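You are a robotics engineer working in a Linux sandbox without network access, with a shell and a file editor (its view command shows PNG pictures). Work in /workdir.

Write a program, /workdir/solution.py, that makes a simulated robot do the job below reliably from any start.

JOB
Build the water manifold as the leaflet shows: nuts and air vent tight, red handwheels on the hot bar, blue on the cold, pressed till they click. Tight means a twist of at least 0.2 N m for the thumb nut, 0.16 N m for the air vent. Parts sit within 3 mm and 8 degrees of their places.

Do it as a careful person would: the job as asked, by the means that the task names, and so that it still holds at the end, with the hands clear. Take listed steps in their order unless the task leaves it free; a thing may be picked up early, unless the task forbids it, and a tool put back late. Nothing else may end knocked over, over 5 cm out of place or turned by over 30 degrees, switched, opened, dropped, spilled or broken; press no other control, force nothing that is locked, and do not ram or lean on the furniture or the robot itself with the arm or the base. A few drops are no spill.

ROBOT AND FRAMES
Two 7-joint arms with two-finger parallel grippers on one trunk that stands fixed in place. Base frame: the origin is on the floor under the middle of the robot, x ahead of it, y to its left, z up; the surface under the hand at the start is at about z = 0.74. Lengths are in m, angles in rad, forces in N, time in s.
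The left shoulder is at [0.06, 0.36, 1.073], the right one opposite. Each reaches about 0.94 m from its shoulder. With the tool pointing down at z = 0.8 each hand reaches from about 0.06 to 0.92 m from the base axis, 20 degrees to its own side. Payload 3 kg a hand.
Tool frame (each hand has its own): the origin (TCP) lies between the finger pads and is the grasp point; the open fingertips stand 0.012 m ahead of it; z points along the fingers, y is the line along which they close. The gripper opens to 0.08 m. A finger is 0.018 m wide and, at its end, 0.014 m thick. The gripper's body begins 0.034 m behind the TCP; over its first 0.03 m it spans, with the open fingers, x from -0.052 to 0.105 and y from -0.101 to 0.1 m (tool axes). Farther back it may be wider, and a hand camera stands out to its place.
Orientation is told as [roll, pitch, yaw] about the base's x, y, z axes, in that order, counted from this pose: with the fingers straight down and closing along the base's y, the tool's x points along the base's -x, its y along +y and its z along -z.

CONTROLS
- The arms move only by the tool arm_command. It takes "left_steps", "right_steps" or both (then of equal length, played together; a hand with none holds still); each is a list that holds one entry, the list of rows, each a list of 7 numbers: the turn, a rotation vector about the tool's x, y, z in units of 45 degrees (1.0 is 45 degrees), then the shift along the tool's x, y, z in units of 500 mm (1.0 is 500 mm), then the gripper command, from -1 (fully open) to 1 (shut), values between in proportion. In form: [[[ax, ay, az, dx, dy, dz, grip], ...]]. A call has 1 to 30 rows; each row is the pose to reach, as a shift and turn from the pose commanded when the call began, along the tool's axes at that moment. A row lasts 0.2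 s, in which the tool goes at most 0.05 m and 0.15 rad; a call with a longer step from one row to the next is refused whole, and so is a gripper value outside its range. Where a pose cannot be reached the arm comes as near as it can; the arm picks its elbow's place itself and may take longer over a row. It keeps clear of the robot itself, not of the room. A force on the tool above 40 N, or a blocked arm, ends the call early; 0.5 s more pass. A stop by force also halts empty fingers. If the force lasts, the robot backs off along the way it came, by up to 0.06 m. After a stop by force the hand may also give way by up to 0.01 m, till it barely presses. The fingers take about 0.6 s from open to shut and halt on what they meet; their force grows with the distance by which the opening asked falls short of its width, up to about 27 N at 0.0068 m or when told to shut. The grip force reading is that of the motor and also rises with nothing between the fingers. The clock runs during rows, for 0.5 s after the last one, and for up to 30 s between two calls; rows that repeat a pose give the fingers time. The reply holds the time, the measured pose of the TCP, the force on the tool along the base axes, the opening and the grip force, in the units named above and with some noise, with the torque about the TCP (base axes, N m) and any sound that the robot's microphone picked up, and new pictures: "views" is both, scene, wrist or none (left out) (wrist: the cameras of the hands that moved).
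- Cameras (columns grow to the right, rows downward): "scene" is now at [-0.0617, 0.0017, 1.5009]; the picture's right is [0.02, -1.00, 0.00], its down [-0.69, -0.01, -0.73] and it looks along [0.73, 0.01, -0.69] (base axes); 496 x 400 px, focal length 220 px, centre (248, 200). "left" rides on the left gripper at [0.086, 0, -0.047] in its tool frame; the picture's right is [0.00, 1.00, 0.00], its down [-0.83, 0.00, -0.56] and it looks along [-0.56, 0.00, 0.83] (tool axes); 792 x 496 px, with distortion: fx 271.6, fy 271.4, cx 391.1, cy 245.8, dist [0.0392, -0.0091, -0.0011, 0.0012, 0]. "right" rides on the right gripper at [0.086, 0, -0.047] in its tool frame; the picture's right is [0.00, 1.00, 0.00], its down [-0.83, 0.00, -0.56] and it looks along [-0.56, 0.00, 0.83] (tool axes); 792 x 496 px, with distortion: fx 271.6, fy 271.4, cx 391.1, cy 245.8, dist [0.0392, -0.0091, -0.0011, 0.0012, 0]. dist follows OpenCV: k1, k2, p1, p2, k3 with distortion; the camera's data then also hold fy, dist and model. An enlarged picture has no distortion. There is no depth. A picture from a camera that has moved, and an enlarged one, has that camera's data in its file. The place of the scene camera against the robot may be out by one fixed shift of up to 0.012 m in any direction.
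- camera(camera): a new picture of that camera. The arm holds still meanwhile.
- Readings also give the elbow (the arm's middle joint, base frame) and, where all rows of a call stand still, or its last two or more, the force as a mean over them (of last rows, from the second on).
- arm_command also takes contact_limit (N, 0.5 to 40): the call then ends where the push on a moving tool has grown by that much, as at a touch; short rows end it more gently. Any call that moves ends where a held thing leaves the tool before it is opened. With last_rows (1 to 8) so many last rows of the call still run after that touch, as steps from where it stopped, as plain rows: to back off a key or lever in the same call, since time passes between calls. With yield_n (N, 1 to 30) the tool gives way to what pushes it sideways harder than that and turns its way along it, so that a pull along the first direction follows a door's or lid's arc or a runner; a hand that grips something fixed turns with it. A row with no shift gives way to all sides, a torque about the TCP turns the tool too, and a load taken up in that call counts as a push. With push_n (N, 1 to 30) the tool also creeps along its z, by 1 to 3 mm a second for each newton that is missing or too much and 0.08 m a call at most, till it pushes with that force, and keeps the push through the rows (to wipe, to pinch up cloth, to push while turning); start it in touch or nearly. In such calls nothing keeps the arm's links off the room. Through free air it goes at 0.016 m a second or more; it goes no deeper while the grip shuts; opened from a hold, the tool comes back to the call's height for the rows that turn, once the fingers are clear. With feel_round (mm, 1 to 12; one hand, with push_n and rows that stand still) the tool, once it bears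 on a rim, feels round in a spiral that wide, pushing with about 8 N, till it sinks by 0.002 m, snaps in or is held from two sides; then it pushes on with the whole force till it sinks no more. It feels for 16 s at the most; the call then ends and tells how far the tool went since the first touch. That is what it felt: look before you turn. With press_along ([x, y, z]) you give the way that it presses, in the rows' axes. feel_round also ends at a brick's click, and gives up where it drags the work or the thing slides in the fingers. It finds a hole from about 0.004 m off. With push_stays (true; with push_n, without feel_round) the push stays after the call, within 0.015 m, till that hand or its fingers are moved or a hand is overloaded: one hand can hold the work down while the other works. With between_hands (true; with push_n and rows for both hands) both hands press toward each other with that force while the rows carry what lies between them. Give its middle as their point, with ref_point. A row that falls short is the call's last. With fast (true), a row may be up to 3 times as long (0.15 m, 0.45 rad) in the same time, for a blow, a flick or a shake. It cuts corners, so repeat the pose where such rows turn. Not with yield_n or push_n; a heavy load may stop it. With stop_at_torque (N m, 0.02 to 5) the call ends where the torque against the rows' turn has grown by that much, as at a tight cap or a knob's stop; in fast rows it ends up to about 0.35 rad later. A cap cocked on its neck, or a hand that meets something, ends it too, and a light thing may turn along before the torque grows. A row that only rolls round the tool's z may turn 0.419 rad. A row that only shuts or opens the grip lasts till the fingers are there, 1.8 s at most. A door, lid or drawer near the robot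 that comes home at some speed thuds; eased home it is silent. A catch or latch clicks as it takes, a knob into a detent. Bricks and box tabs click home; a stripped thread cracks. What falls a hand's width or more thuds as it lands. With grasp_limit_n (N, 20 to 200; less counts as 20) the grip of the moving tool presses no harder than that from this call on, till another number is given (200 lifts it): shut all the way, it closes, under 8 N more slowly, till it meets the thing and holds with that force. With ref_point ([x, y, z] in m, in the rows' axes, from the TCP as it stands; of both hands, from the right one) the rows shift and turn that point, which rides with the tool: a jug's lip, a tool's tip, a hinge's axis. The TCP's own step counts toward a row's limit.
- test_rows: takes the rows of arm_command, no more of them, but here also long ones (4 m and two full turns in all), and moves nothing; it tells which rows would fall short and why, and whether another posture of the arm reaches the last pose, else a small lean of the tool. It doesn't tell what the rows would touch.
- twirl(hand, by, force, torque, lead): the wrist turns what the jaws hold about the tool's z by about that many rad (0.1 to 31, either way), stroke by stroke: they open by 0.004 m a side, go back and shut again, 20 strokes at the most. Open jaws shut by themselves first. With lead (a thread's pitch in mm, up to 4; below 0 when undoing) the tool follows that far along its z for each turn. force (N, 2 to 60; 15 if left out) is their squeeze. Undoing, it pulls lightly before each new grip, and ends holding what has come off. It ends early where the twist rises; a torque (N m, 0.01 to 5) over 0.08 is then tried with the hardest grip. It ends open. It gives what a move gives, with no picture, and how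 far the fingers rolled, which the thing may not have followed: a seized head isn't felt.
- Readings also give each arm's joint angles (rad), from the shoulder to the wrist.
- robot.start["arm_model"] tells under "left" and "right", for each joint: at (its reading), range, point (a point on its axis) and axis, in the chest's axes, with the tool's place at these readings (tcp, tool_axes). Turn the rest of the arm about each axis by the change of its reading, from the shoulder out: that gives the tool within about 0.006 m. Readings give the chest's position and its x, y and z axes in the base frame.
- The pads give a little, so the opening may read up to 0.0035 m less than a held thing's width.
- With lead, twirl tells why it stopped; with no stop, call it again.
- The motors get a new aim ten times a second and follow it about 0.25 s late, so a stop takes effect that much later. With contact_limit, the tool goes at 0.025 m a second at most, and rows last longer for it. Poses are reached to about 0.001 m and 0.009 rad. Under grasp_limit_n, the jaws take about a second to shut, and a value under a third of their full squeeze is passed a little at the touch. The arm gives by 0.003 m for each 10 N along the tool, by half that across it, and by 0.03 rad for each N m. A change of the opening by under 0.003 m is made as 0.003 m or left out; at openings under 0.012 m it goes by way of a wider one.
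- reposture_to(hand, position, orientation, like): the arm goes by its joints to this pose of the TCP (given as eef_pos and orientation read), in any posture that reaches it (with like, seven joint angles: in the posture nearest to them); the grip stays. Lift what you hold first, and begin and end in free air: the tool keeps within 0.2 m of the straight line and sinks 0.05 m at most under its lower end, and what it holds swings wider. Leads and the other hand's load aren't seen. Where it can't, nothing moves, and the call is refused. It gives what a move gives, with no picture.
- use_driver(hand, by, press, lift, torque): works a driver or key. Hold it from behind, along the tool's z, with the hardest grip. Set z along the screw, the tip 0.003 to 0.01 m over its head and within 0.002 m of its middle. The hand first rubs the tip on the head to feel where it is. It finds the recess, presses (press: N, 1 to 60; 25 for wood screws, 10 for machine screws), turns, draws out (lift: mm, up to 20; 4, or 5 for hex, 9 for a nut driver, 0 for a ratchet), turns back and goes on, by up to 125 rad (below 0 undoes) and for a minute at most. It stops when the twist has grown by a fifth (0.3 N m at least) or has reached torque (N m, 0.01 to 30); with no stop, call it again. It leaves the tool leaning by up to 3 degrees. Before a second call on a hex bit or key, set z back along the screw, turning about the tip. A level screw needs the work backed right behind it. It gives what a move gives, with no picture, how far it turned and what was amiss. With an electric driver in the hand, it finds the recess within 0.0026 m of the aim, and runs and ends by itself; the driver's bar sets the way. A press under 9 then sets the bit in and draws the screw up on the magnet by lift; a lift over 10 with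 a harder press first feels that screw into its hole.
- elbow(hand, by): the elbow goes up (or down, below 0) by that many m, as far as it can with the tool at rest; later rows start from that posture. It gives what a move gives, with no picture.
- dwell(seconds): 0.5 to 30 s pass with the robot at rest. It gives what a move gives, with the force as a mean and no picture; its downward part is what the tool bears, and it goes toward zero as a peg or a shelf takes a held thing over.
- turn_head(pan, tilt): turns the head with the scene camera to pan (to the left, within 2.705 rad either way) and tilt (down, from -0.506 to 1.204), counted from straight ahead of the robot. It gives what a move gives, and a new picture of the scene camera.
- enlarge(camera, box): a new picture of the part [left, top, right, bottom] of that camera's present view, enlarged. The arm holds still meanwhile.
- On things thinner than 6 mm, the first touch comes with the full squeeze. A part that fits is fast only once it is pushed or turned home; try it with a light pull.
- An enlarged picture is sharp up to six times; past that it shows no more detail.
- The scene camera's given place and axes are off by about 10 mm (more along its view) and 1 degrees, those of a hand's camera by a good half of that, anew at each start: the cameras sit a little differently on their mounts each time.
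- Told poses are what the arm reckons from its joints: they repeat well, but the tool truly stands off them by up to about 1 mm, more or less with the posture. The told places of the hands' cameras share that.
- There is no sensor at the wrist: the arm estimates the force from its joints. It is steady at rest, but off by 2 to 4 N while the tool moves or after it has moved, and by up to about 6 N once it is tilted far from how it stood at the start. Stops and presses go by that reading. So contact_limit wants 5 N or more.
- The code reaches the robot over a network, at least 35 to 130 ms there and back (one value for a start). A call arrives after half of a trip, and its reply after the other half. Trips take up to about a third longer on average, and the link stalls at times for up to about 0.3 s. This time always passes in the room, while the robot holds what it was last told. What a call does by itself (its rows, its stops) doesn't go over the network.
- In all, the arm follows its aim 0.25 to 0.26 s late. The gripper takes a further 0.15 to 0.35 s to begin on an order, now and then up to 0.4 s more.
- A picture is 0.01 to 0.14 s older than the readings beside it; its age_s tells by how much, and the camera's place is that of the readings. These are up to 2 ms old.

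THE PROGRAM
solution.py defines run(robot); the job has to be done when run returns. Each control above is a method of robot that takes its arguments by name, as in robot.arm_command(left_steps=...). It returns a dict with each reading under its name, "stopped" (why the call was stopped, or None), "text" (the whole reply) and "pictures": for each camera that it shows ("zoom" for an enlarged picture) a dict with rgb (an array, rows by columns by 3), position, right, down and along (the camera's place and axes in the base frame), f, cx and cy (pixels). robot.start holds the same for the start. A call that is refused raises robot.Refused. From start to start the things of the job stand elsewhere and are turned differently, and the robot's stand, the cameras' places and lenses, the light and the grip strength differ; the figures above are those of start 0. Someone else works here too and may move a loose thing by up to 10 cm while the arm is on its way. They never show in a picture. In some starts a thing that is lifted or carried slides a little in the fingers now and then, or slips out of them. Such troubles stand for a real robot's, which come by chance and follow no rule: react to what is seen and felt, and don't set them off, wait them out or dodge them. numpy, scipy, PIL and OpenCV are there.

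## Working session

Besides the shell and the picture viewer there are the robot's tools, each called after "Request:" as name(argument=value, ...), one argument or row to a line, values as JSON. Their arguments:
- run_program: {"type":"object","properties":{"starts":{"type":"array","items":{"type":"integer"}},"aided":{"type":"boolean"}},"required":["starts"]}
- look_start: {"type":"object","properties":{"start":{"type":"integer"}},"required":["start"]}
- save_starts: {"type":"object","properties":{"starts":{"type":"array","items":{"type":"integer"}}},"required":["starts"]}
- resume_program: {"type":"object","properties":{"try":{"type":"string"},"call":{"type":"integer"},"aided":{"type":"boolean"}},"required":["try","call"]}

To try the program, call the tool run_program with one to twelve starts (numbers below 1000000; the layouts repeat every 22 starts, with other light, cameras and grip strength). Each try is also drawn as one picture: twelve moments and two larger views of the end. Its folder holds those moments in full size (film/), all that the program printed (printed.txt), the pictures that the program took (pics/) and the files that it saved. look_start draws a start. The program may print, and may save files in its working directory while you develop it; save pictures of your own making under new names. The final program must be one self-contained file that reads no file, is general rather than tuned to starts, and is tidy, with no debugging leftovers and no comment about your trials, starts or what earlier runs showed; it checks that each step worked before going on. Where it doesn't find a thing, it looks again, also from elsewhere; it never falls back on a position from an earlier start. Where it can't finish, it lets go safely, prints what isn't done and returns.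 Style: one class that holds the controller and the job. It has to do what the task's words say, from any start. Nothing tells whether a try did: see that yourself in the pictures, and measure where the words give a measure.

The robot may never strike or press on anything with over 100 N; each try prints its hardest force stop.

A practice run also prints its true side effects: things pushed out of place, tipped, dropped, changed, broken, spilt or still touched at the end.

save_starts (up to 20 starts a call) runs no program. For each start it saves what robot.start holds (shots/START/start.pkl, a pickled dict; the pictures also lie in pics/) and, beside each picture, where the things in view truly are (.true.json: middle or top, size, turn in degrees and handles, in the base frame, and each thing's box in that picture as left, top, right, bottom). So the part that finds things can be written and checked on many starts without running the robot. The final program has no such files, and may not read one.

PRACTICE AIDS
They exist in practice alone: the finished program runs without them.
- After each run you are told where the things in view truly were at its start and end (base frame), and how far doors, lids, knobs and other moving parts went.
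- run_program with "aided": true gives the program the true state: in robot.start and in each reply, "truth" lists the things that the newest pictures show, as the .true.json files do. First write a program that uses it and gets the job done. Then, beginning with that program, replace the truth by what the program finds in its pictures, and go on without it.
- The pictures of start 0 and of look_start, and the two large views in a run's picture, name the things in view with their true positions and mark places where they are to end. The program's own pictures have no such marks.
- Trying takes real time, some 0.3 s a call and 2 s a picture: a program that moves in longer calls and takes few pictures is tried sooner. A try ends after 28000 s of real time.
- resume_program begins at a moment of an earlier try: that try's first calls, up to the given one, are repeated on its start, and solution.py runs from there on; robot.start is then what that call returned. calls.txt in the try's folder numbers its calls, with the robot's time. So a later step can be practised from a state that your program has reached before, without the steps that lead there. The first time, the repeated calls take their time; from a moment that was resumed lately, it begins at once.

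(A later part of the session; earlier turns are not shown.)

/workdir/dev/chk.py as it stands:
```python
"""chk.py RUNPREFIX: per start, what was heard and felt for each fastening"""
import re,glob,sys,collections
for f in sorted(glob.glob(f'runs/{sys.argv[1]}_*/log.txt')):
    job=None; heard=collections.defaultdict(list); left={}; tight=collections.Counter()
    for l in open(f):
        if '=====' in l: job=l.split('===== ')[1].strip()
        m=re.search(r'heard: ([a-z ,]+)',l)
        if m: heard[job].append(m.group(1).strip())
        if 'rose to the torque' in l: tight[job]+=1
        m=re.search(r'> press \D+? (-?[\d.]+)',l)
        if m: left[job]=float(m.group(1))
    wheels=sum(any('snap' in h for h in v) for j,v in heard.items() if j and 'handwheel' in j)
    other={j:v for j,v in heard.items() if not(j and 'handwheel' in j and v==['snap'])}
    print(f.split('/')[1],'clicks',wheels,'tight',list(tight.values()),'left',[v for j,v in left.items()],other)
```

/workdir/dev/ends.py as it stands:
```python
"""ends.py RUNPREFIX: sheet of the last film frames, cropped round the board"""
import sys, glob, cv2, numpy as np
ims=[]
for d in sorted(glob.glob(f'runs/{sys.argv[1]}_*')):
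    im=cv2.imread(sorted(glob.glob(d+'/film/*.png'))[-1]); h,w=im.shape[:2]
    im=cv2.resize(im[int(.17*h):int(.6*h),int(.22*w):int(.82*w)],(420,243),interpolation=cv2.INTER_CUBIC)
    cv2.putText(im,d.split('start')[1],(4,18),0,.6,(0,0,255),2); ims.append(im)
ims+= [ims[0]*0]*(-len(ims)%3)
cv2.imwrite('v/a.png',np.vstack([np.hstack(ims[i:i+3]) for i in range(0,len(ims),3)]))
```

```bash
cd /workdir && rm -rf dev/src_v3f && cp -r src dev/src_v3f; python3 dev/chk.py 038; python3 dev/ends.py 038; cat dev/lg.sh; for s in 128 132 134; do echo == $s; grep -n -i "force\b.*stopp\|stopped.*force\|40 N\|TROUBLE" runs/038_start$s/log.txt | cut -c1-220; done
```

```text
038_start125 clicks 6 tight [2, 2, 2] left [0.5, 0.3, 0.3, 0.6, 0.6, 0.5, 0.5, 0.6, 0.2, 0.3] {}
038_start126 clicks 6 tight [2, 1, 2] left [0.4, -0.3, 0.2, 0.3, 0.3, 0.4, 0.2, 0.3, 0.5] {}
038_start127 clicks 6 tight [1, 2, 2] left [0.7, 0.2, 0.2, 1.1, 0.9, 1.1, 1.1, 1.2, 1.1] {'left red handwheel': ['snap stopped in row']}
038_start128 clicks 6 tight [1, 2, 2] left [0.6, 0.4, 0.7, 0.8, 0.7, 0.8, 0.5, 0.4, 0.8, 0.5, 0.1, 0.0, -0.2] {'left red handwheel': ['snap stops so far'], 'middle red handwheel': ['snap stops so far'], 'right red handwheel': ['snap stops so far'], 'left blue handwheel': ['snap stops so far'], 'middle blue handwheel': ['snap stops so far'], 'right blue handwheel': ['snap stops so far']}
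038_start129 clicks 6 tight [2, 2, 2] left [-0.1, 0.8, 1.1, 0.1, 0.0, -0.3, -0.1, 0.0, 0.0, -0.4] {'middle blue handwheel': ['snap stopped in row']}
038_start130 clicks 6 tight [2, 2, 2] left [0.7, 0.3, 0.3, 0.8, 0.8, 0.5, 0.5, 0.6, 0.8] {}
038_start131 clicks 6 tight [1, 1, 2] left [0.1, 0.0, 0.1, 0.3, 0.2, -0.0, 0.1, 0.2, 0.2, -0.2] {}
038_start132 clicks 6 tight [2, 2, 2] left [0.1, 0.1, 0.4, 0.2, 0.2, 0.5, 0.3, 0.2, 0.0, -0.2] {'left red handwheel': ['snap stops so far'], 'middle red handwheel': ['snap stops so far'], 'right red handwheel': ['snap stops so far'], 'left blue handwheel': ['snap stops so far'], 'middle blue handwheel': ['snap stops so far'], 'right blue handwheel': ['snap stops so far']}
038_start133 clicks 6 tight [2, 1, 2] left [0.5, -0.3, 0.0, 0.7, 0.4, 0.8, 0.6, 1.0, 0.7, -0.3] {}
038_start134 clicks 6 tight [2, 1, 2] left [0.7, 0.1, 0.3, 0.4, 0.7, 0.6, 0.6, 0.6, 0.4] {'left red handwheel': ['snap stops so far'], 'middle red handwheel': ['snap stops so far'], 'right red handwheel': ['snap stops so far'], 'left blue handwheel': ['snap stops so far'], 'middle blue handwheel': ['snap stops so far'], 'right blue handwheel': ['snap stops so far']}
038_start135 clicks 6 tight [2, 2, 2] left [0.2, -0.1, 0.0, 0.3, 0.3, 0.3, 0.3, 0.3, 0.2] {}
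038_start136 clicks 6 tight [1, 2, 2] left [0.5, 0.6, 0.9, 0.8, 0.6, 0.7, 0.5, 0.5, 0.4, 0.4] {}
#!/bin/bash
# lg.sh RUN FROM TO
awk -v a=${2:-0} -v b=${3:-99999} '{n=substr($1,2,length($1)-2)+0; if(n>=a&&n<=b) print}' runs/${1%/}/log.txt | sed -e 's/arm_command/ac/' -e 's/ {}//' -e 's/ T \[[^]]*\]//' -e 's/ | *$//' | cut -c1-${W:-250}
== 128
72:[83] TROUBLE the left hand does not reach its place
78:[88] arm_command left {'contact_limit': 6} pos [0.812  0.289  0.7612] w 0.0319 g 39.3 F [-2.6, 1.8, -4.3] T [-0.17, -0.4, 0.03] | stopped in row 9 (left hand): the force on the tool changed by as much as was asked; th
114:[115] arm_command left {'contact_limit': 10} pos [0.7511 0.0412 0.7859] w 0.0319 g 39.1 F [-0.4, 1.8, -5.2] T [-0.14, -0.01, 0.13] | stopped in row 14 (left hand): the force on the tool changed by as much as was aske
143:[138] arm_command right {'contact_limit': 10} pos [0.6506 0.0445 0.7869] w 0.0319 g 39.1 F [1.1, 0.8, -4.0] T [-0.08, 0.15, 0.3] | stopped in row 14 (right hand): the force on the tool changed by as much as was asked
171:[160] arm_command left {'contact_limit': 10} pos [0.7043 0.1679 0.8041] w 0.0236 g 39.3 F [-1.2, 1.9, 1.9] T [-0.1, 0.01, 0.11] | stopped in row 23 (left hand): the force on the tool changed by as much as was asked; 
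220:[197] arm_command right {'contact_limit': 6} pos [ 0.6167 -0.2004  0.7542] w 0.0254 g 39.2 F [1.7, -0.6, 1.6] T [0.08, 0.05, 0.12] | stopped in row 9 (right hand): the force on the tool changed by as much as was aske
246:[219] arm_command left {'contact_limit': 10} pos [0.7046 0.169  0.8286] w 0.0254 g 39.0 F [-1.3, 0.7, -0.1] T [0.1, -0.22, 0.17] | stopped in row 9 (left hand): the force on the tool changed by as much as was asked; 
253:[224] twirl left {'hand': 'left', 'by': 31, 'force': 28, 'torque': 0.3, 'lead': 1.25} pos [0.7043 0.1688 0.8217] w 0.0406 g 0.0 F [-2.6, 2.0, 0.3] T [-0.2, -0.28, -0.02] | fingers rolled: 5.445 strokes: 4 stopped: th
261:[232] arm_command left {'contact_limit': 6} pos [0.7039 0.1683 0.8325] w 0.0118 g 0.1 F [-1.2, 1.0, 1.5] T [-0.07, -0.07, 0.21] | stopped in row 12 (left hand): the force on the tool changed by as much as was asked; 
288:[253] arm_command right {'contact_limit': 10} pos [ 0.6985 -0.0414  0.8284] w 0.0254 g 39.5 F [1.6, 1.2, 2.4] T [-0.23, 0.02, 0.16] | stopped in row 12 (right hand): the force on the tool changed by as much as was as
299:[262] twirl right {'hand': 'right', 'by': 12, 'force': 28, 'torque': 0.3, 'lead': 1.25} pos [ 0.6971 -0.0421  0.8204] w 0.0397 g 0.0 F [0.3, 0.2, 0.8] T [-0.11, 0.2, 0.02] | fingers rolled: 5.515 strokes: 7 stopped: 
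300:[263] twirl right {'hand': 'right', 'by': 1.5, 'force': 28, 'torque': 0.3, 'lead': 1.25} pos [ 0.6971 -0.042   0.8203] w 0.04 g 0.0 F [2.1, 3.3, 0.4] T [-0.39, 0.09, 0.1] | fingers rolled: 0.017 strokes: 2 stopped: t
305:[268] arm_command right {'contact_limit': 6} pos [ 0.6986 -0.0412  0.8323] w 0.0118 g 0.1 F [0.2, 0.5, 2.4] T [-0.14, 0.02, 0.28] | stopped in row 12 (right hand): the force on the tool changed by as much as was aske
329:[286] arm_command right {'contact_limit': 10} pos [ 0.7472 -0.0889  0.8333] w 0.0276 g 39.8 F [0.6, -0.4, 2.9] T [-0.14, 0.09, 0.2] | stopped in row 7 (right hand): the force on the tool changed by as much as was ask
332:[287] twirl right {'hand': 'right', 'by': 31, 'force': 28, 'torque': 0.26, 'lead': 1.25} pos [ 0.7467 -0.0887  0.8279] w 0.0434 g 0.1 F [0.5, 1.0, -0.1] T [-0.1, -0.03, 0.2] | fingers rolled: 18.675 strokes: 8 stoppe
333:[288] twirl right {'hand': 'right', 'by': 1.5, 'force': 28, 'torque': 0.26, 'lead': 1.25} pos [ 0.7468 -0.0885  0.8282] w 0.0422 g 0.1 F [1.3, 1.6, 0.5] T [-0.29, 0.13, 0.06] | fingers rolled: 0.017 strokes: 2 stoppe
341:[296] arm_command right {'contact_limit': 6} pos [ 0.747  -0.0884  0.8487] w 0.0121 g 0.1 F [2.6, 1.4, 2.8] T [-0.26, 0.23, 0.22] | stopped in row 13 (right hand): the force on the tool changed by as much as was aske
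368:[317] arm_command left {'contact_limit': 10} pos [0.7531 0.1215 0.8328] w 0.0217 g 38.6 F [-0.6, 0.1, 0.3] T [0.02, 0.08, 0.28] | stopped in row 10 (left hand): the force on the tool changed by as much as was asked; 
375:[322] arm_command left {'contact_limit': 6} pos [0.7533 0.1212 0.8425] w 0.0118 g 0.0 F [-1.1, 1.6, 1.5] T [-0.32, -0.12, 0.15] | stopped in row 8 (left hand): the force on the tool changed by as much as was asked; t
411:[352] arm_command left {'contact_limit': 10} pos [0.752  0.0613 0.8327] w 0.0217 g 39.3 F [-0.8, 1.4, 2.0] T [-0.05, -0.02, 0.09] | stopped in row 9 (left hand): the force on the tool changed by as much as was asked;
422:[361] arm_command left {'contact_limit': 6} pos [0.7513 0.0615 0.8407] w 0.0118 g 0.0 F [-0.5, 0.8, 1.2] T [-0.12, -0.12, 0.3] | stopped in row 9 (left hand): the force on the tool changed by as much as was asked; th
458:[391] arm_command left {'contact_limit': 10} pos [0.7498 0.0011 0.8323] w 0.0217 g 39.4 F [-1.5, 0.9, -0.1] T [-0.11, -0.05, 0.14] | stopped in row 10 (left hand): the force on the tool changed by as much as was aske
465:[396] arm_command left {'contact_limit': 6} pos [0.7494 0.0016 0.8427] w 0.0118 g 0.1 F [-2.0, 1.0, 1.8] T [-0.07, -0.05, 0.36] | stopped in row 9 (left hand): the force on the tool changed by as much as was asked; t
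500:[425] arm_command left {'contact_limit': 10} pos [0.6532 0.1252 0.8356] w 0.0217 g 38.8 F [-0.4, 0.3, 0.7] T [0.06, 0.11, 0.16] | stopped in row 7 (left hand): the force on the tool changed by as much as was asked; t
514:[437] arm_command left {'contact_limit': 6} pos [0.6531 0.1253 0.8408] w 0.0118 g 0.1 F [-1.0, 0.9, 1.2] T [0.04, -0.01, 0.28] | stopped in row 9 (left hand): the force on the tool changed by as much as was asked; th
525:[447] arm_command left {} pos [0.6532 0.1254 0.8344] w 0.0118 g 0.3 F [-0.8, 0.6, 0.9] T [-0.14, 0.03, 0.2] | stops so far: 1, the hardest at 40 N stopped in row 6 (left hand): the force on the tool passed its limit 
526:[448] arm_command left {} pos [0.6527 0.1253 0.9004] w 0.0118 g 0.0 F [-1.9, 0.2, 0.1] T [0.15, -0.16, 0.07] | stops so far: 1, the hardest at 40 N
529:[449] arm_command left {} pos [0.7399 0.5004 1.0332] w 0.08 g 0.1 F [-0.6, -0.3, 0.0] T [-0.08, -0.06, 0.04] | stops so far: 1, the hardest at 40 N
532:[451] arm_command left {} pos [0.5717 0.0674 0.9132] w 0.08 g 0.0 F [-1.2, 0.5, 0.8] T [0.07, 0.08, 0.1] | stops so far: 1, the hardest at 40 N
534:[453] arm_command left {} pos [0.7745 0.3877 0.8983] w 0.08 g 0.1 F [-0.6, 1.0, 0.1] T [-0.2, -0.07, 0.12] | stops so far: 1, the hardest at 40 N
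536:[455] arm_command left {} pos [0.8463 0.4185 0.8056] w 0.0357 g 0.1 F [-0.6, 0.2, 0.7] T [0.04, 0.03, 0.15] | stops so far: 1, the hardest at 40 N
538:[457] arm_command left {'contact_limit': 10} pos [0.846  0.4193 0.7705] w 0.0357 g 0.0 F [-0.8, -0.7, 0.9] T [0.1, 0.02, 0.27] | stops so far: 1, the hardest at 40 N
539:[458] arm_command left {} pos [0.8459 0.4194 0.7704] w 0.0217 g 38.8 F [-0.9, -0.7, 0.7] T [0.1, 0.03, 0.24] | stops so far: 1, the hardest at 40 N
542:[460] arm_command left {} pos [0.8459 0.4194 0.7881] w 0.0217 g 39.4 F [-1.5, 0.2, -0.2] T [0.11, -0.06, 0.06] | stops so far: 1, the hardest at 40 N
543:[461] arm_command left {} pos [0.6521 0.0643 0.8451] w 0.0217 g 39.3 F [-1.4, -0.2, 0.3] T [0.05, 0.02, 0.18] | stops so far: 1, the hardest at 40 N
546:[463] arm_command left {} pos [0.652  0.0656 0.8426] w 0.0217 g 39.3 F [-1.2, -0.2, 0.0] T [0.02, -0.06, 0.1] | stops so far: 1, the hardest at 40 N
547:[464] arm_command left {'contact_limit': 10} pos [0.6522 0.0658 0.8322] w 0.0217 g 39.3 F [-0.7, -0.3, 1.0] T [-0.01, -0.09, 0.22] | stops so far: 1, the hardest at 40 N stopped in row 9 (left hand): the force on the
550:[465] arm_command left {} pos [0.6518 0.0659 0.8323] w 0.0217 g 39.7 F [1.3, -2.3, -0.9] T [0.01, -0.2, 0.15] | stops so far: 1, the hardest at 40 N
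551:[466] arm_command left {} pos [0.6518 0.0659 0.8323] w 0.0347 g 0.1 F [-2.0, 0.0, 1.8] T [0.07, -0.1, 0.16] | stops so far: 1, the hardest at 40 N
552:[467] arm_command left {} pos [0.6513 0.0661 0.9009] w 0.0347 g 0.2 F [-1.6, -1.3, 0.7] T [0.12, 0.08, -0.03] | stops so far: 1, the hardest at 40 N
553:[468] arm_command left {} pos [0.6516 0.0657 0.8532] w 0.0118 g 0.0 F [-0.4, 0.3, 0.2] T [-0.03, 0.01, 0.2] | stops so far: 1, the hardest at 40 N
554:[469] arm_command left {'contact_limit': 6} pos [0.6518 0.0655 0.8424] w 0.0118 g 0.0 F [-0.9, 0.2, 0.1] T [0.06, 0.04, 0.09] | stops so far: 1, the hardest at 40 N stopped in row 9 (left hand): the force on the tool
556:[470] arm_command left {} pos [0.6508 0.0658 0.8422] w 0.0118 g 0.1 F [-1.2, 1.1, 3.9] T [0.12, -0.07, 0.12] | stops so far: 1, the hardest at 40 N
557:[471] arm_command left {} pos [0.6518 0.0657 0.8415] w 0.0118 g 0.2 F [-3.0, 1.5, 8.8] T [-0.08, -0.04, 0.09] | stops so far: 1, the hardest at 40 N
558:[472] arm_command left {} pos [0.6517 0.0654 0.8401] w 0.0118 g 0.9 F [-1.4, 2.4, 10.1] T [0.08, 0.13, 0.29] | stops so far: 1, the hardest at 40 N
559:[473] arm_command left {} pos [0.6515 0.0652 0.8393] w 0.0118 g 0.2 F [-2.3, 2.4, 12.9] T [0.13, -0.05, 0.2] | stops so far: 1, the hardest at 40 N
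560:[474] arm_command left {} pos [0.651  0.0653 0.837 ] w 0.0118 g 0.3 F [0.5, 0.9, 12.6] T [0.0, -0.04, 0.19] | stops so far: 1, the hardest at 40 N
561:[475] arm_command left {} pos [0.6518 0.0653 0.8342] w 0.0118 g 0.3 F [-2.0, 0.8, 13.7] T [0.05, 0.12, 0.26] | stops so far: 1, the hardest at 40 N
562:[476] arm_command left {} pos [0.6514 0.0653 0.8341] w 0.0118 g 0.2 F [-0.2, -0.6, 16.8] T [-0.01, 0.17, 0.22] | stops so far: 1, the hardest at 40 N
563:[477] arm_command left {} pos [0.6514 0.0653 0.8341] w 0.0118 g 0.6 F [-1.8, 0.6, 22.4] T [-0.01, 0.21, 0.21] | stops so far: 1, the hardest at 40 N
564:[478] arm_command left {} pos [0.6514 0.0653 0.8341] w 0.0118 g 0.4 F [-3.6, 1.5, 26.7] T [0.02, 0.22, 0.2] | stops so far: 1, the hardest at 40 N
565:[479] arm_command left {} pos [0.6513 0.0653 0.8341] w 0.0118 g 0.4 F [-2.4, 0.5, 31.5] T [0.03, 0.23, 0.24] | stops so far: 1, the hardest at 40 N
566:[480] arm_command left {} pos [0.6502 0.0653 0.8346] w 0.0118 g 0.1 F [-1.1, 1.0, 3.8] T [0.09, 0.12, 0.11] | stops so far: 1, the hardest at 40 N
567:[481] arm_command left {} pos [0.6504 0.0653 0.8984] w 0.0118 g 0.1 F [-1.7, -0.6, 0.6] T [0.18, 0.08, 0.0] | stops so far: 1, the hardest at 40 N
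570:[482] arm_command left {} pos [0.7404 0.5003 1.0331] w 0.08 g 0.0 F [-1.5, 0.0, 0.8] T [0.13, -0.07, 0.06] | stops so far: 1, the hardest at 40 N
573:[484] arm_command left {} pos [0.5721 0.0284 0.9131] w 0.08 g 0.0 F [0.2, 1.2, 0.7] T [-0.05, 0.12, 0.03] | stops so far: 1, the hardest at 40 N
575:[486] arm_command left {} pos [0.7599 0.4874 0.8983] w 0.08 g 0.1 F [-1.6, -0.3, -0.1] T [0.05, -0.13, 0.11] | stops so far: 1, the hardest at 40 N
577:[488] arm_command left {} pos [0.8318 0.517  0.8053] w 0.0347 g 0.0 F [-1.2, 0.0, 1.2] T [0.07, 0.02, -0.02] | stops so far: 1, the hardest at 40 N
579:[490] arm_command left {'contact_limit': 10} pos [0.8313 0.518  0.7704] w 0.0347 g 0.1 F [-1.1, 1.1, 0.8] T [-0.07, 0.13, 0.14] | stops so far: 1, the hardest at 40 N
580:[491] arm_command left {} pos [0.8313 0.518  0.7705] w 0.0217 g 39.1 F [-1.2, 1.0, 0.8] T [-0.05, 0.15, 0.13] | stops so far: 1, the hardest at 40 N
583:[493] arm_command left {} pos [0.8309 0.5186 0.7883] w 0.0217 g 39.3 F [-0.4, 0.4, -0.6] T [0.09, 0.08, 0.04] | stops so far: 1, the hardest at 40 N
584:[494] arm_command left {} pos [0.7802 0.0782 0.8785] w 0.0217 g 38.6 F [-1.0, 0.4, 0.5] T [0.02, -0.08, 0.06] | stops so far: 1, the hardest at 40 N
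585:[495] arm_command left {} pos [0.6494 0.0054 0.8476] w 0.0217 g 39.5 F [-1.1, 0.3, -0.1] T [-0.06, -0.06, 0.18] | stops so far: 1, the hardest at 40 N
588:[497] arm_command left {'contact_limit': 10} pos [0.6504 0.0052 0.8328] w 0.0217 g 39.2 F [-1.5, -1.0, 1.3] T [0.17, -0.16, 0.24] | stops so far: 1, the hardest at 40 N stopped in row 11 (left hand): the force on the
591:[498] arm_command left {} pos [0.6504 0.0052 0.8328] w 0.0217 g 38.9 F [1.5, -2.0, -0.7] T [0.13, -0.2, 0.25] | stops so far: 1, the hardest at 40 N
592:[499] arm_command left {} pos [0.6504 0.0052 0.8328] w 0.0347 g 0.1 F [-1.8, -1.1, 1.9] T [0.16, -0.13, 0.26] | stops so far: 1, the hardest at 40 N
593:[500] arm_command left {} pos [0.6496 0.0054 0.9012] w 0.0347 g 0.1 F [-2.0, 0.5, 0.0] T [-0.01, -0.06, 0.01] | stops so far: 1, the hardest at 40 N
594:[501] arm_command left {} pos [0.6496 0.0055 0.8535] w 0.0118 g 0.0 F [-0.2, 0.6, 0.7] T [0.08, 0.07, 0.05] | stops so far: 1, the hardest at 40 N
595:[502] arm_command left {'contact_limit': 6} pos [0.6498 0.0062 0.8427] w 0.0118 g 0.1 F [-0.8, 0.4, 1.4] T [-0.07, 0.19, 0.31] | stops so far: 1, the hardest at 40 N stopped in row 7 (left hand): the force on the too
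597:[503] arm_command left {} pos [0.649  0.0058 0.8426] w 0.0118 g 0.0 F [-2.5, 3.8, 6.7] T [0.11, 0.18, 0.26] | stops so far: 1, the hardest at 40 N
598:[504] arm_command left {} pos [0.6494 0.0057 0.8425] w 0.0121 g 1.1 F [-4.4, 4.4, 11.1] T [0.12, 0.09, 0.19] | stops so far: 1, the hardest at 40 N
< truncated lines 89-712 >
...ght {'contact_limit': 10} pos [0.7032 0.1229 0.8455] w 0.0315 g 27.5 F [-1.5, -1.5, 7.8] T [0.18, 0.12, 0.11] | stops so far: 1, the hardest at 40 N
771:[648] arm_command right {} pos [0.703  0.1227 0.8454] w 0.0315 g 26.6 F [-0.2, -0.4, 9.8] T [0.23, 0.06, 0.1] | stops so far: 1, the hardest at 40 N
772:[649] arm_command right {} pos [0.7032 0.1229 0.8451] w 0.0315 g 26.6 F [-1.3, -1.2, 14.7] T [0.15, 0.11, 0.07] | stops so far: 1, the hardest at 40 N
773:[650] arm_command right {} pos [0.703  0.1229 0.8441] w 0.0315 g 27.2 F [-3.3, -3.3, 17.8] T [0.1, 0.16, 0.08] | heard: snap stops so far: 1, the hardest at 40 N
774:[651] arm_command right {} pos [0.703  0.1229 0.8441] w 0.0315 g 27.1 F [1.5, -0.3, 5.1] T [0.09, -0.05, 0.06] | stops so far: 1, the hardest at 40 N
775:[652] arm_command right {} pos [0.703  0.1229 0.8441] w 0.0465 g 0.1 F [0.9, 0.1, 1.0] T [0.16, 0.05, 0.09] | stops so far: 1, the hardest at 40 N
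776:[653] arm_command right {} pos [0.7031 0.1224 0.898 ] w 0.0465 g 0.1 F [0.4, 3.1, -1.6] T [-0.02, -0.02, 0.06] | stops so far: 1, the hardest at 40 N
778:[654] arm_command right {} pos [ 0.6894 -0.2797  1.0341] w 0.0796 g 0.1 F [1.6, 2.0, -0.9] T [0.15, 0.01, 0.07] | stops so far: 1, the hardest at 40 N
781:[656] arm_command right {} pos [0.6357 0.0241 0.9391] w 0.0796 g 0.1 F [1.1, 0.6, -0.8] T [0.11, -0.1, 0.14] | stops so far: 1, the hardest at 40 N
783:[658] arm_command right {} pos [ 0.7377 -0.2456  0.8996] w 0.0796 g 0.1 F [-0.1, 1.7, -0.3] T [0.1, -0.18, 0.09] | stops so far: 1, the hardest at 40 N
785:[660] arm_command right {} pos [ 0.8125 -0.2646  0.7902] w 0.0465 g 0.1 F [-0.1, 0.1, -1.8] T [0.3, -0.2, -0.03] | stops so far: 1, the hardest at 40 N
787:[662] arm_command right {'contact_limit': 10} pos [ 0.8135 -0.264   0.7551] w 0.0465 g 0.0 F [1.6, 2.2, -1.2] T [-0.03, 0.06, 0.08] | stops so far: 1, the hardest at 40 N
788:[663] arm_command right {} pos [ 0.8135 -0.264   0.7552] w 0.0319 g 26.6 F [1.6, 2.1, -1.2] T [-0.02, 0.06, 0.08] | stops so far: 1, the hardest at 40 N
791:[665] arm_command right {} pos [ 0.8135 -0.264   0.7732] w 0.0319 g 26.5 F [1.0, 0.3, -3.0] T [0.11, 0.02, 0.06] | stops so far: 1, the hardest at 40 N
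792:[666] arm_command right {} pos [0.7038 0.0621 0.8634] w 0.0319 g 26.9 F [0.3, 2.1, -1.2] T [-0.13, -0.05, 0.07] | stops so far: 1, the hardest at 40 N
795:[668] arm_command right {} pos [0.7047 0.0632 0.8592] w 0.0319 g 27.3 F [0.3, 2.7, -0.6] T [-0.08, -0.14, 0.07] | stops so far: 1, the hardest at 40 N
796:[669] arm_command right {'contact_limit': 10} pos [0.7048 0.0632 0.8436] w 0.0319 g 27.4 F [-1.8, 1.5, 7.5] T [0.12, -0.01, -0.08] | stops so far: 1, the hardest at 40 N
799:[670] arm_command right {} pos [0.7049 0.0633 0.8435] w 0.0319 g 26.7 F [-3.9, -0.2, 11.8] T [0.12, -0.02, -0.05] | stops so far: 1, the hardest at 40 N
800:[671] arm_command right {} pos [0.7049 0.0635 0.8435] w 0.0319 g 27.1 F [-4.3, 0.6, 15.3] T [0.05, -0.16, -0.01] | stops so far: 1, the hardest at 40 N
801:[672] arm_command right {} pos [0.7049 0.0634 0.8434] w 0.0319 g 26.8 F [-5.1, 1.3, 18.5] T [0.04, -0.14, -0.03] | stops so far: 1, the hardest at 40 N
802:[673] arm_command right {} pos [0.7043 0.0632 0.8426] w 0.0319 g 27.2 F [-7.8, -0.7, 23.3] T [0.02, -0.11, -0.06] | heard: snap stops so far: 1, the hardest at 40 N
803:[674] arm_command right {} pos [0.7043 0.0632 0.8426] w 0.0319 g 26.7 F [-1.3, 2.8, 4.2] T [0.06, -0.18, -0.06] | stops so far: 1, the hardest at 40 N
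804:[675] arm_command right {} pos [0.7044 0.0622 0.8405] w 0.0469 g 0.1 F [0.2, -0.4, -0.5] T [0.23, -0.1, 0.01] | stops so far: 1, the hardest at 40 N
805:[676] arm_command right {} pos [0.7047 0.0628 0.9003] w 0.0469 g 0.0 F [0.3, 1.1, 0.2] T [0.06, -0.12, -0.01] | stops so far: 1, the hardest at 40 N
807:[677] arm_command right {} pos [ 0.689  -0.2802  1.033 ] w 0.08 g 0.0 F [0.3, 1.8, -0.5] T [0.18, -0.11, 0.03] | stops so far: 1, the hardest at 40 N
810:[679] arm_command right {} pos [ 0.6511 -0.0274  0.9169] w 0.08 g 0.1 F [-0.2, 0.8, -1.2] T [0.12, -0.12, -0.06] | stops so far: 1, the hardest at 40 N
812:[681] arm_command right {} pos [ 0.8173 -0.2498  0.8995] w 0.08 g 0.0 F [0.9, 0.6, 0.2] T [0.24, 0.04, 0.2] | stops so far: 1, the hardest at 40 N
814:[683] arm_command right {} pos [ 0.8736 -0.2645  0.7913] w 0.0469 g 0.0 F [0.1, 0.6, -1.2] T [0.13, -0.17, -0.02] | stops so far: 1, the hardest at 40 N
816:[685] arm_command right {'contact_limit': 10} pos [ 0.8728 -0.2641  0.7563] w 0.0469 g 0.0 F [-0.8, 1.0, 0.6] T [0.24, -0.08, 0.03] | stops so far: 1, the hardest at 40 N
817:[686] arm_command right {} pos [ 0.8729 -0.2641  0.7565] w 0.0321 g 27.0 F [-0.9, 0.9, 0.6] T [0.24, -0.09, 0.04] | stops so far: 1, the hardest at 40 N
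820:[688] arm_command right {} pos [ 0.8729 -0.2641  0.7748] w 0.0321 g 26.9 F [0.7, 0.8, 0.2] T [0.19, 0.0, -0.06] | stops so far: 1, the hardest at 40 N
821:[689] arm_command right {} pos [0.7033 0.0009 0.8647] w 0.0321 g 26.8 F [-0.8, 0.7, -0.9] T [0.18, -0.35, 0.06] | stops so far: 1, the hardest at 40 N
824:[691] arm_command right {} pos [0.7016 0.0007 0.8601] w 0.0321 g 26.6 F [-0.2, 0.6, 0.0] T [0.24, -0.04, -0.02] | stops so far: 1, the hardest at 40 N
825:[692] arm_command right {'contact_limit': 10} pos [0.7019 0.0013 0.8449] w 0.0321 g 26.2 F [-2.5, -0.3, 8.0] T [0.16, -0.11, 0.07] | stops so far: 1, the hardest at 40 N
828:[693] arm_command right {} pos [0.7018 0.0012 0.8448] w 0.0321 g 26.9 F [-0.8, 1.3, 10.8] T [0.18, -0.12, 0.07] | stops so far: 1, the hardest at 40 N
829:[694] arm_command right {} pos [0.7016 0.0017 0.8438] w 0.0321 g 27.3 F [-1.5, 2.1, 13.7] T [0.29, -0.05, 0.09] | heard: snap stops so far: 1, the hardest at 40 N
830:[695] arm_command right {} pos [0.7017 0.0017 0.8438] w 0.0321 g 27.0 F [-0.6, -0.2, 3.9] T [0.32, -0.07, 0.12] | stops so far: 1, the hardest at 40 N
831:[696] arm_command right {} pos [0.7017 0.0017 0.8438] w 0.0471 g 0.2 F [0.0, 0.6, -0.5] T [0.24, -0.08, 0.06] | stops so far: 1, the hardest at 40 N
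832:[697] arm_command right {} pos [0.7011 0.0014 0.898 ] w 0.0471 g 0.1 F [-0.4, 0.7, 0.3] T [0.19, -0.12, 0.0] | stops so far: 1, the hardest at 40 N
834:[698] arm_command right {} pos [ 0.6886 -0.2798  1.0342] w 0.08 g 0.1 F [0.1, 1.1, 0.1] T [0.14, -0.15, 0.21] | stops so far: 1, the hardest at 40 N
837:[700] arm_command right {} pos [0.5353 0.0824 0.9397] w 0.08 g 0.0 F [0.9, 1.0, 0.1] T [0.03, -0.06, 0.03] | stops so far: 1, the hardest at 40 N
839:[702] arm_command right {} pos [ 0.6343 -0.385   0.9009] w 0.08 g 0.2 F [0.8, 1.6, -2.0] T [0.11, -0.04, 0.11] | stops so far: 1, the hardest at 40 N
841:[704] arm_command right {} pos [ 0.703  -0.4251  0.7897] w 0.0469 g 0.0 F [1.4, 1.2, -1.9] T [0.15, 0.01, 0.16] | stops so far: 1, the hardest at 40 N
843:[706] arm_command right {'contact_limit': 10} pos [ 0.7038 -0.4248  0.7553] w 0.0469 g 0.0 F [0.9, 2.0, 0.0] T [0.09, -0.22, 0.12] | stops so far: 1, the hardest at 40 N
844:[707] arm_command right {} pos [ 0.7038 -0.4247  0.7553] w 0.0317 g 27.0 F [1.0, 2.1, 0.0] T [0.08, -0.21, 0.12] | stops so far: 1, the hardest at 40 N
847:[709] arm_command right {} pos [ 0.704  -0.4248  0.7734] w 0.0317 g 26.8 F [0.9, 1.9, -1.0] T [0.27, -0.1, -0.04] | stops so far: 1, the hardest at 40 N
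848:[710] arm_command right {} pos [ 0.6889 -0.0008  0.8708] w 0.0317 g 27.3 F [0.0, 2.7, -2.4] T [0.0, -0.08, -0.12] | stops so far: 1, the hardest at 40 N
849:[711] arm_command right {} pos [0.6029 0.1235 0.8602] w 0.0317 g 27.2 F [0.2, 1.8, -2.0] T [0.15, -0.11, 0.1] | stops so far: 1, the hardest at 40 N
852:[713] arm_command right {} pos [0.6029 0.1236 0.8595] w 0.0317 g 26.8 F [-0.5, 1.6, -1.2] T [0.09, -0.19, 0.15] | stops so far: 1, the hardest at 40 N
853:[714] arm_command right {} pos [0.6039 0.1223 0.8583] w 0.0317 g 26.8 F [-1.5, 1.9, -1.4] T [0.03, -0.28, 0.05] | stops so far: 1, the hardest at 40 N
854:[715] arm_command right {} pos [0.6029 0.1235 0.8582] w 0.0317 g 26.7 F [-0.3, 1.7, -1.5] T [-0.03, -0.21, -0.04] | stops so far: 1, the hardest at 40 N
855:[716] arm_command right {'contact_limit': 10} pos [0.6038 0.1233 0.8437] w 0.0317 g 27.3 F [-0.4, 0.9, 6.2] T [0.1, -0.01, -0.05] | stops so far: 1, the hardest at 40 N
858:[717] arm_command right {} pos [0.6039 0.1234 0.8436] w 0.0317 g 26.8 F [-2.2, -0.6, 9.9] T [0.08, 0.01, -0.06] | stops so far: 1, the hardest at 40 N
859:[718] arm_command right {} pos [0.6034 0.1238 0.8426] w 0.0317 g 26.9 F [-3.2, -2.1, 14.5] T [0.11, -0.08, 0.0] | heard: snap stops so far: 1, the hardest at 40 N
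860:[719] arm_command right {} pos [0.6034 0.1238 0.8426] w 0.0317 g 27.2 F [-0.2, 0.2, 2.5] T [0.16, -0.11, 0.04] | stops so far: 1, the hardest at 40 N
861:[720] arm_command right {} pos [0.6033 0.1234 0.8416] w 0.0467 g 0.0 F [0.1, 1.3, -1.5] T [0.03, -0.13, 0.0] | stops so far: 1, the hardest at 40 N
862:[721] arm_command right {} pos [0.6029 0.1233 0.9004] w 0.0467 g 0.1 F [0.4, 2.5, -0.3] T [-0.13, -0.11, -0.04] | stops so far: 1, the hardest at 40 N
864:[722] arm_command right {} pos [ 0.6896 -0.2805  1.0334] w 0.0798 g 0.2 F [0.4, 2.3, -0.5] T [0.17, 0.0, -0.01] | stops so far: 1, the hardest at 40 N
867:[724] arm_command right {} pos [0.5362 0.0244 0.9401] w 0.0798 g 0.1 F [-0.1, 1.3, -1.9] T [0.1, -0.13, 0.19] | stops so far: 1, the hardest at 40 N
869:[726] arm_command right {} pos [ 0.6772 -0.2304  0.9003] w 0.0798 g 0.0 F [-0.4, 1.5, -0.4] T [0.14, -0.11, 0.19] | stops so far: 1, the hardest at 40 N
871:[728] arm_command right {} pos [ 0.7543 -0.2484  0.7898] w 0.0467 g 0.1 F [0.2, -0.3, -1.2] T [0.33, -0.17, 0.01] | stops so far: 1, the hardest at 40 N
873:[730] arm_command right {'contact_limit': 10} pos [ 0.7541 -0.2499  0.7558] w 0.0467 g 0.0 F [1.4, 0.9, -0.4] T [0.12, -0.17, -0.08] | stops so far: 1, the hardest at 40 N
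874:[731] arm_command right {} pos [ 0.7541 -0.2499  0.7553] w 0.0321 g 26.8 F [0.8, 1.8, 0.9] T [0.02, -0.21, -0.11] | stops so far: 1, the hardest at 40 N
877:[733] arm_command right {} pos [ 0.7539 -0.2502  0.7732] w 0.0321 g 27.1 F [-1.2, 0.7, -1.2] T [0.22, -0.32, -0.02] | stops so far: 1, the hardest at 40 N
878:[734] arm_command right {} pos [0.6413 0.0647 0.8709] w 0.0321 g 26.8 F [0.9, 0.9, -1.4] T [0.16, -0.06, -0.11] | stops so far: 1, the hardest at 40 N
879:[735] arm_command right {} pos [0.6049 0.0652 0.8613] w 0.0321 g 27.3 F [-0.8, 0.9, -1.7] T [0.12, -0.19, 0.09] | stops so far: 1, the hardest at 40 N
882:[737] arm_command right {} pos [0.6037 0.0636 0.8588] w 0.0321 g 27.3 F [-0.5, 1.4, -1.5] T [0.02, -0.13, 0.01] | stops so far: 1, the hardest at 40 N
883:[738] arm_command right {'contact_limit': 10} pos [0.6043 0.0641 0.8441] w 0.0321 g 26.9 F [0.2, -0.3, -0.4] T [0.32, 0.02, 0.05] | stops so far: 1, the hardest at 40 N stopped in row 10 (right hand): the force on th
886:[739] arm_command right {} pos [0.6043 0.0637 0.844 ] w 0.0321 g 27.1 F [-1.0, 0.2, 5.0] T [0.26, 0.0, 0.01] | stops so far: 1, the hardest at 40 N
887:[740] arm_command right {} pos [0.6042 0.0637 0.8439] w 0.0321 g 27.6 F [0.6, 0.5, 6.5] T [0.32, -0.01, 0.03] | stops so far: 1, the hardest at 40 N
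888:[741] arm_command right {} pos [0.6039 0.064  0.8432] w 0.0321 g 26.8 F [-1.2, -0.1, 13.0] T [0.25, -0.02, 0.07] | heard: snap stops so far: 1, the hardest at 40 N
889:[742] arm_command right {} pos [0.6038 0.064  0.843 ] w 0.0321 g 27.0 F [2.1, 3.6, -1.7] T [0.33, 0.02, 0.06] | stops so far: 1, the hardest at 40 N
890:[743] arm_command right {} pos [0.6037 0.063  0.8431] w 0.0471 g 0.0 F [1.3, 1.0, -1.9] T [0.21, 0.08, 0.05] | stops so far: 1, the hardest at 40 N
891:[744] arm_command right {} pos [0.604  0.0629 0.9   ] w 0.0471 g 0.0 F [0.7, 1.8, -0.8] T [0.19, 0.01, -0.08] | stops so far: 1, the hardest at 40 N
893:[745] arm_command right {} pos [ 0.689  -0.2794  1.0329] w 0.08 g 0.0 F [-0.3, 1.3, 0.2] T [0.14, -0.18, 0.02] | stops so far: 1, the hardest at 40 N
896:[747] arm_command right {} pos [ 0.5367 -0.0368  0.9395] w 0.08 g 0.0 F [2.1, 1.9, -1.0] T [-0.04, 0.14, 0.09] | stops so far: 1, the hardest at 40 N
898:[749] arm_command right {} pos [ 0.7537 -0.3074  0.8985] w 0.08 g 0.1 F [2.0, 1.1, -1.2] T [0.18, -0.04, -0.1] | stops so far: 1, the hardest at 40 N
900:[751] arm_command right {} pos [ 0.8289 -0.3274  0.7901] w 0.0469 g 0.1 F [1.3, 0.1, -0.8] T [0.15, -0.02, -0.09] | stops so far: 1, the hardest at 40 N
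902:[753] arm_command right {'contact_limit': 10} pos [ 0.8283 -0.3279  0.7549] w 0.0469 g 0.0 F [-0.3, 0.4, -1.8] T [0.12, -0.2, -0.02] | stops so far: 1, the hardest at 40 N
903:[754] arm_command right {} pos [ 0.8284 -0.3279  0.7549] w 0.0323 g 27.0 F [0.6, 0.7, -1.2] T [0.05, -0.13, -0.05] | stops so far: 1, the hardest at 40 N
906:[756] arm_command right {} pos [ 0.8279 -0.3288  0.7727] w 0.0323 g 27.0 F [1.2, 1.3, -1.3] T [0.18, -0.03, -0.08] | stops so far: 1, the hardest at 40 N
907:[757] arm_command right {} pos [0.6026 0.0025 0.8613] w 0.0323 g 27.3 F [1.1, 1.1, -1.0] T [0.18, -0.07, 0.04] | stops so far: 1, the hardest at 40 N
910:[759] arm_command right {} pos [0.6033 0.0025 0.8584] w 0.0323 g 27.5 F [0.0, 1.0, -0.5] T [0.2, -0.22, 0.04] | stops so far: 1, the hardest at 40 N
911:[760] arm_command right {'contact_limit': 10} pos [0.6035 0.0035 0.8435] w 0.0323 g 27.0 F [-0.4, 0.2, -0.7] T [0.32, -0.2, -0.02] | stops so far: 1, the hardest at 40 N stopped in row 10 (right hand): the force on t
914:[761] arm_command right {} pos [0.603  0.0033 0.8434] w 0.0323 g 27.2 F [2.1, 2.8, 3.5] T [0.15, -0.13, -0.05] | stops so far: 1, the hardest at 40 N
915:[762] arm_command right {} pos [0.6033 0.0034 0.8433] w 0.0323 g 27.3 F [-0.7, 1.7, 7.7] T [0.14, -0.1, -0.05] | stops so far: 1, the hardest at 40 N
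916:[763] arm_command right {} pos [0.6035 0.0034 0.8432] w 0.0323 g 27.0 F [-2.0, 2.8, 12.8] T [0.1, -0.19, -0.07] | stops so far: 1, the hardest at 40 N
917:[764] arm_command right {} pos [0.6037 0.0034 0.8431] w 0.0323 g 27.0 F [-3.8, 3.7, 16.8] T [0.17, -0.23, -0.09] | stops so far: 1, the hardest at 40 N
918:[765] arm_command right {} pos [0.6038 0.0032 0.8421] w 0.0323 g 26.5 F [-2.1, 3.4, 18.0] T [0.18, -0.26, -0.1] | stops so far: 1, the hardest at 40 N
919:[766] arm_command right {} pos [0.6033 0.0036 0.8397] w 0.0325 g 27.0 F [-0.5, 4.8, 18.7] T [0.29, -0.22, -0.15] | heard: snap stops so far: 1, the hardest at 40 N
920:[767] arm_command right {} pos [0.6033 0.0036 0.8396] w 0.0323 g 26.9 F [1.4, 0.3, 1.9] T [0.34, -0.27, -0.1] | stops so far: 1, the hardest at 40 N
921:[768] arm_command right {} pos [0.6031 0.0038 0.8371] w 0.0473 g 0.1 F [2.1, 1.8, -1.2] T [0.13, 0.09, -0.08] | stops so far: 1, the hardest at 40 N
922:[769] arm_command right {} pos [0.6029 0.0033 0.9002] w 0.0473 g 0.1 F [0.0, 0.3, -0.6] T [0.2, -0.03, -0.14] | stops so far: 1, the hardest at 40 N
923:[770] arm_command right {} pos [ 0.5601 -0.5002  0.9993] w 0.0473 g 0.0 F [1.7, 2.0, -1.8] T [0.03, -0.13, 0.0] | stops so far: 1, the hardest at 40 N
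```

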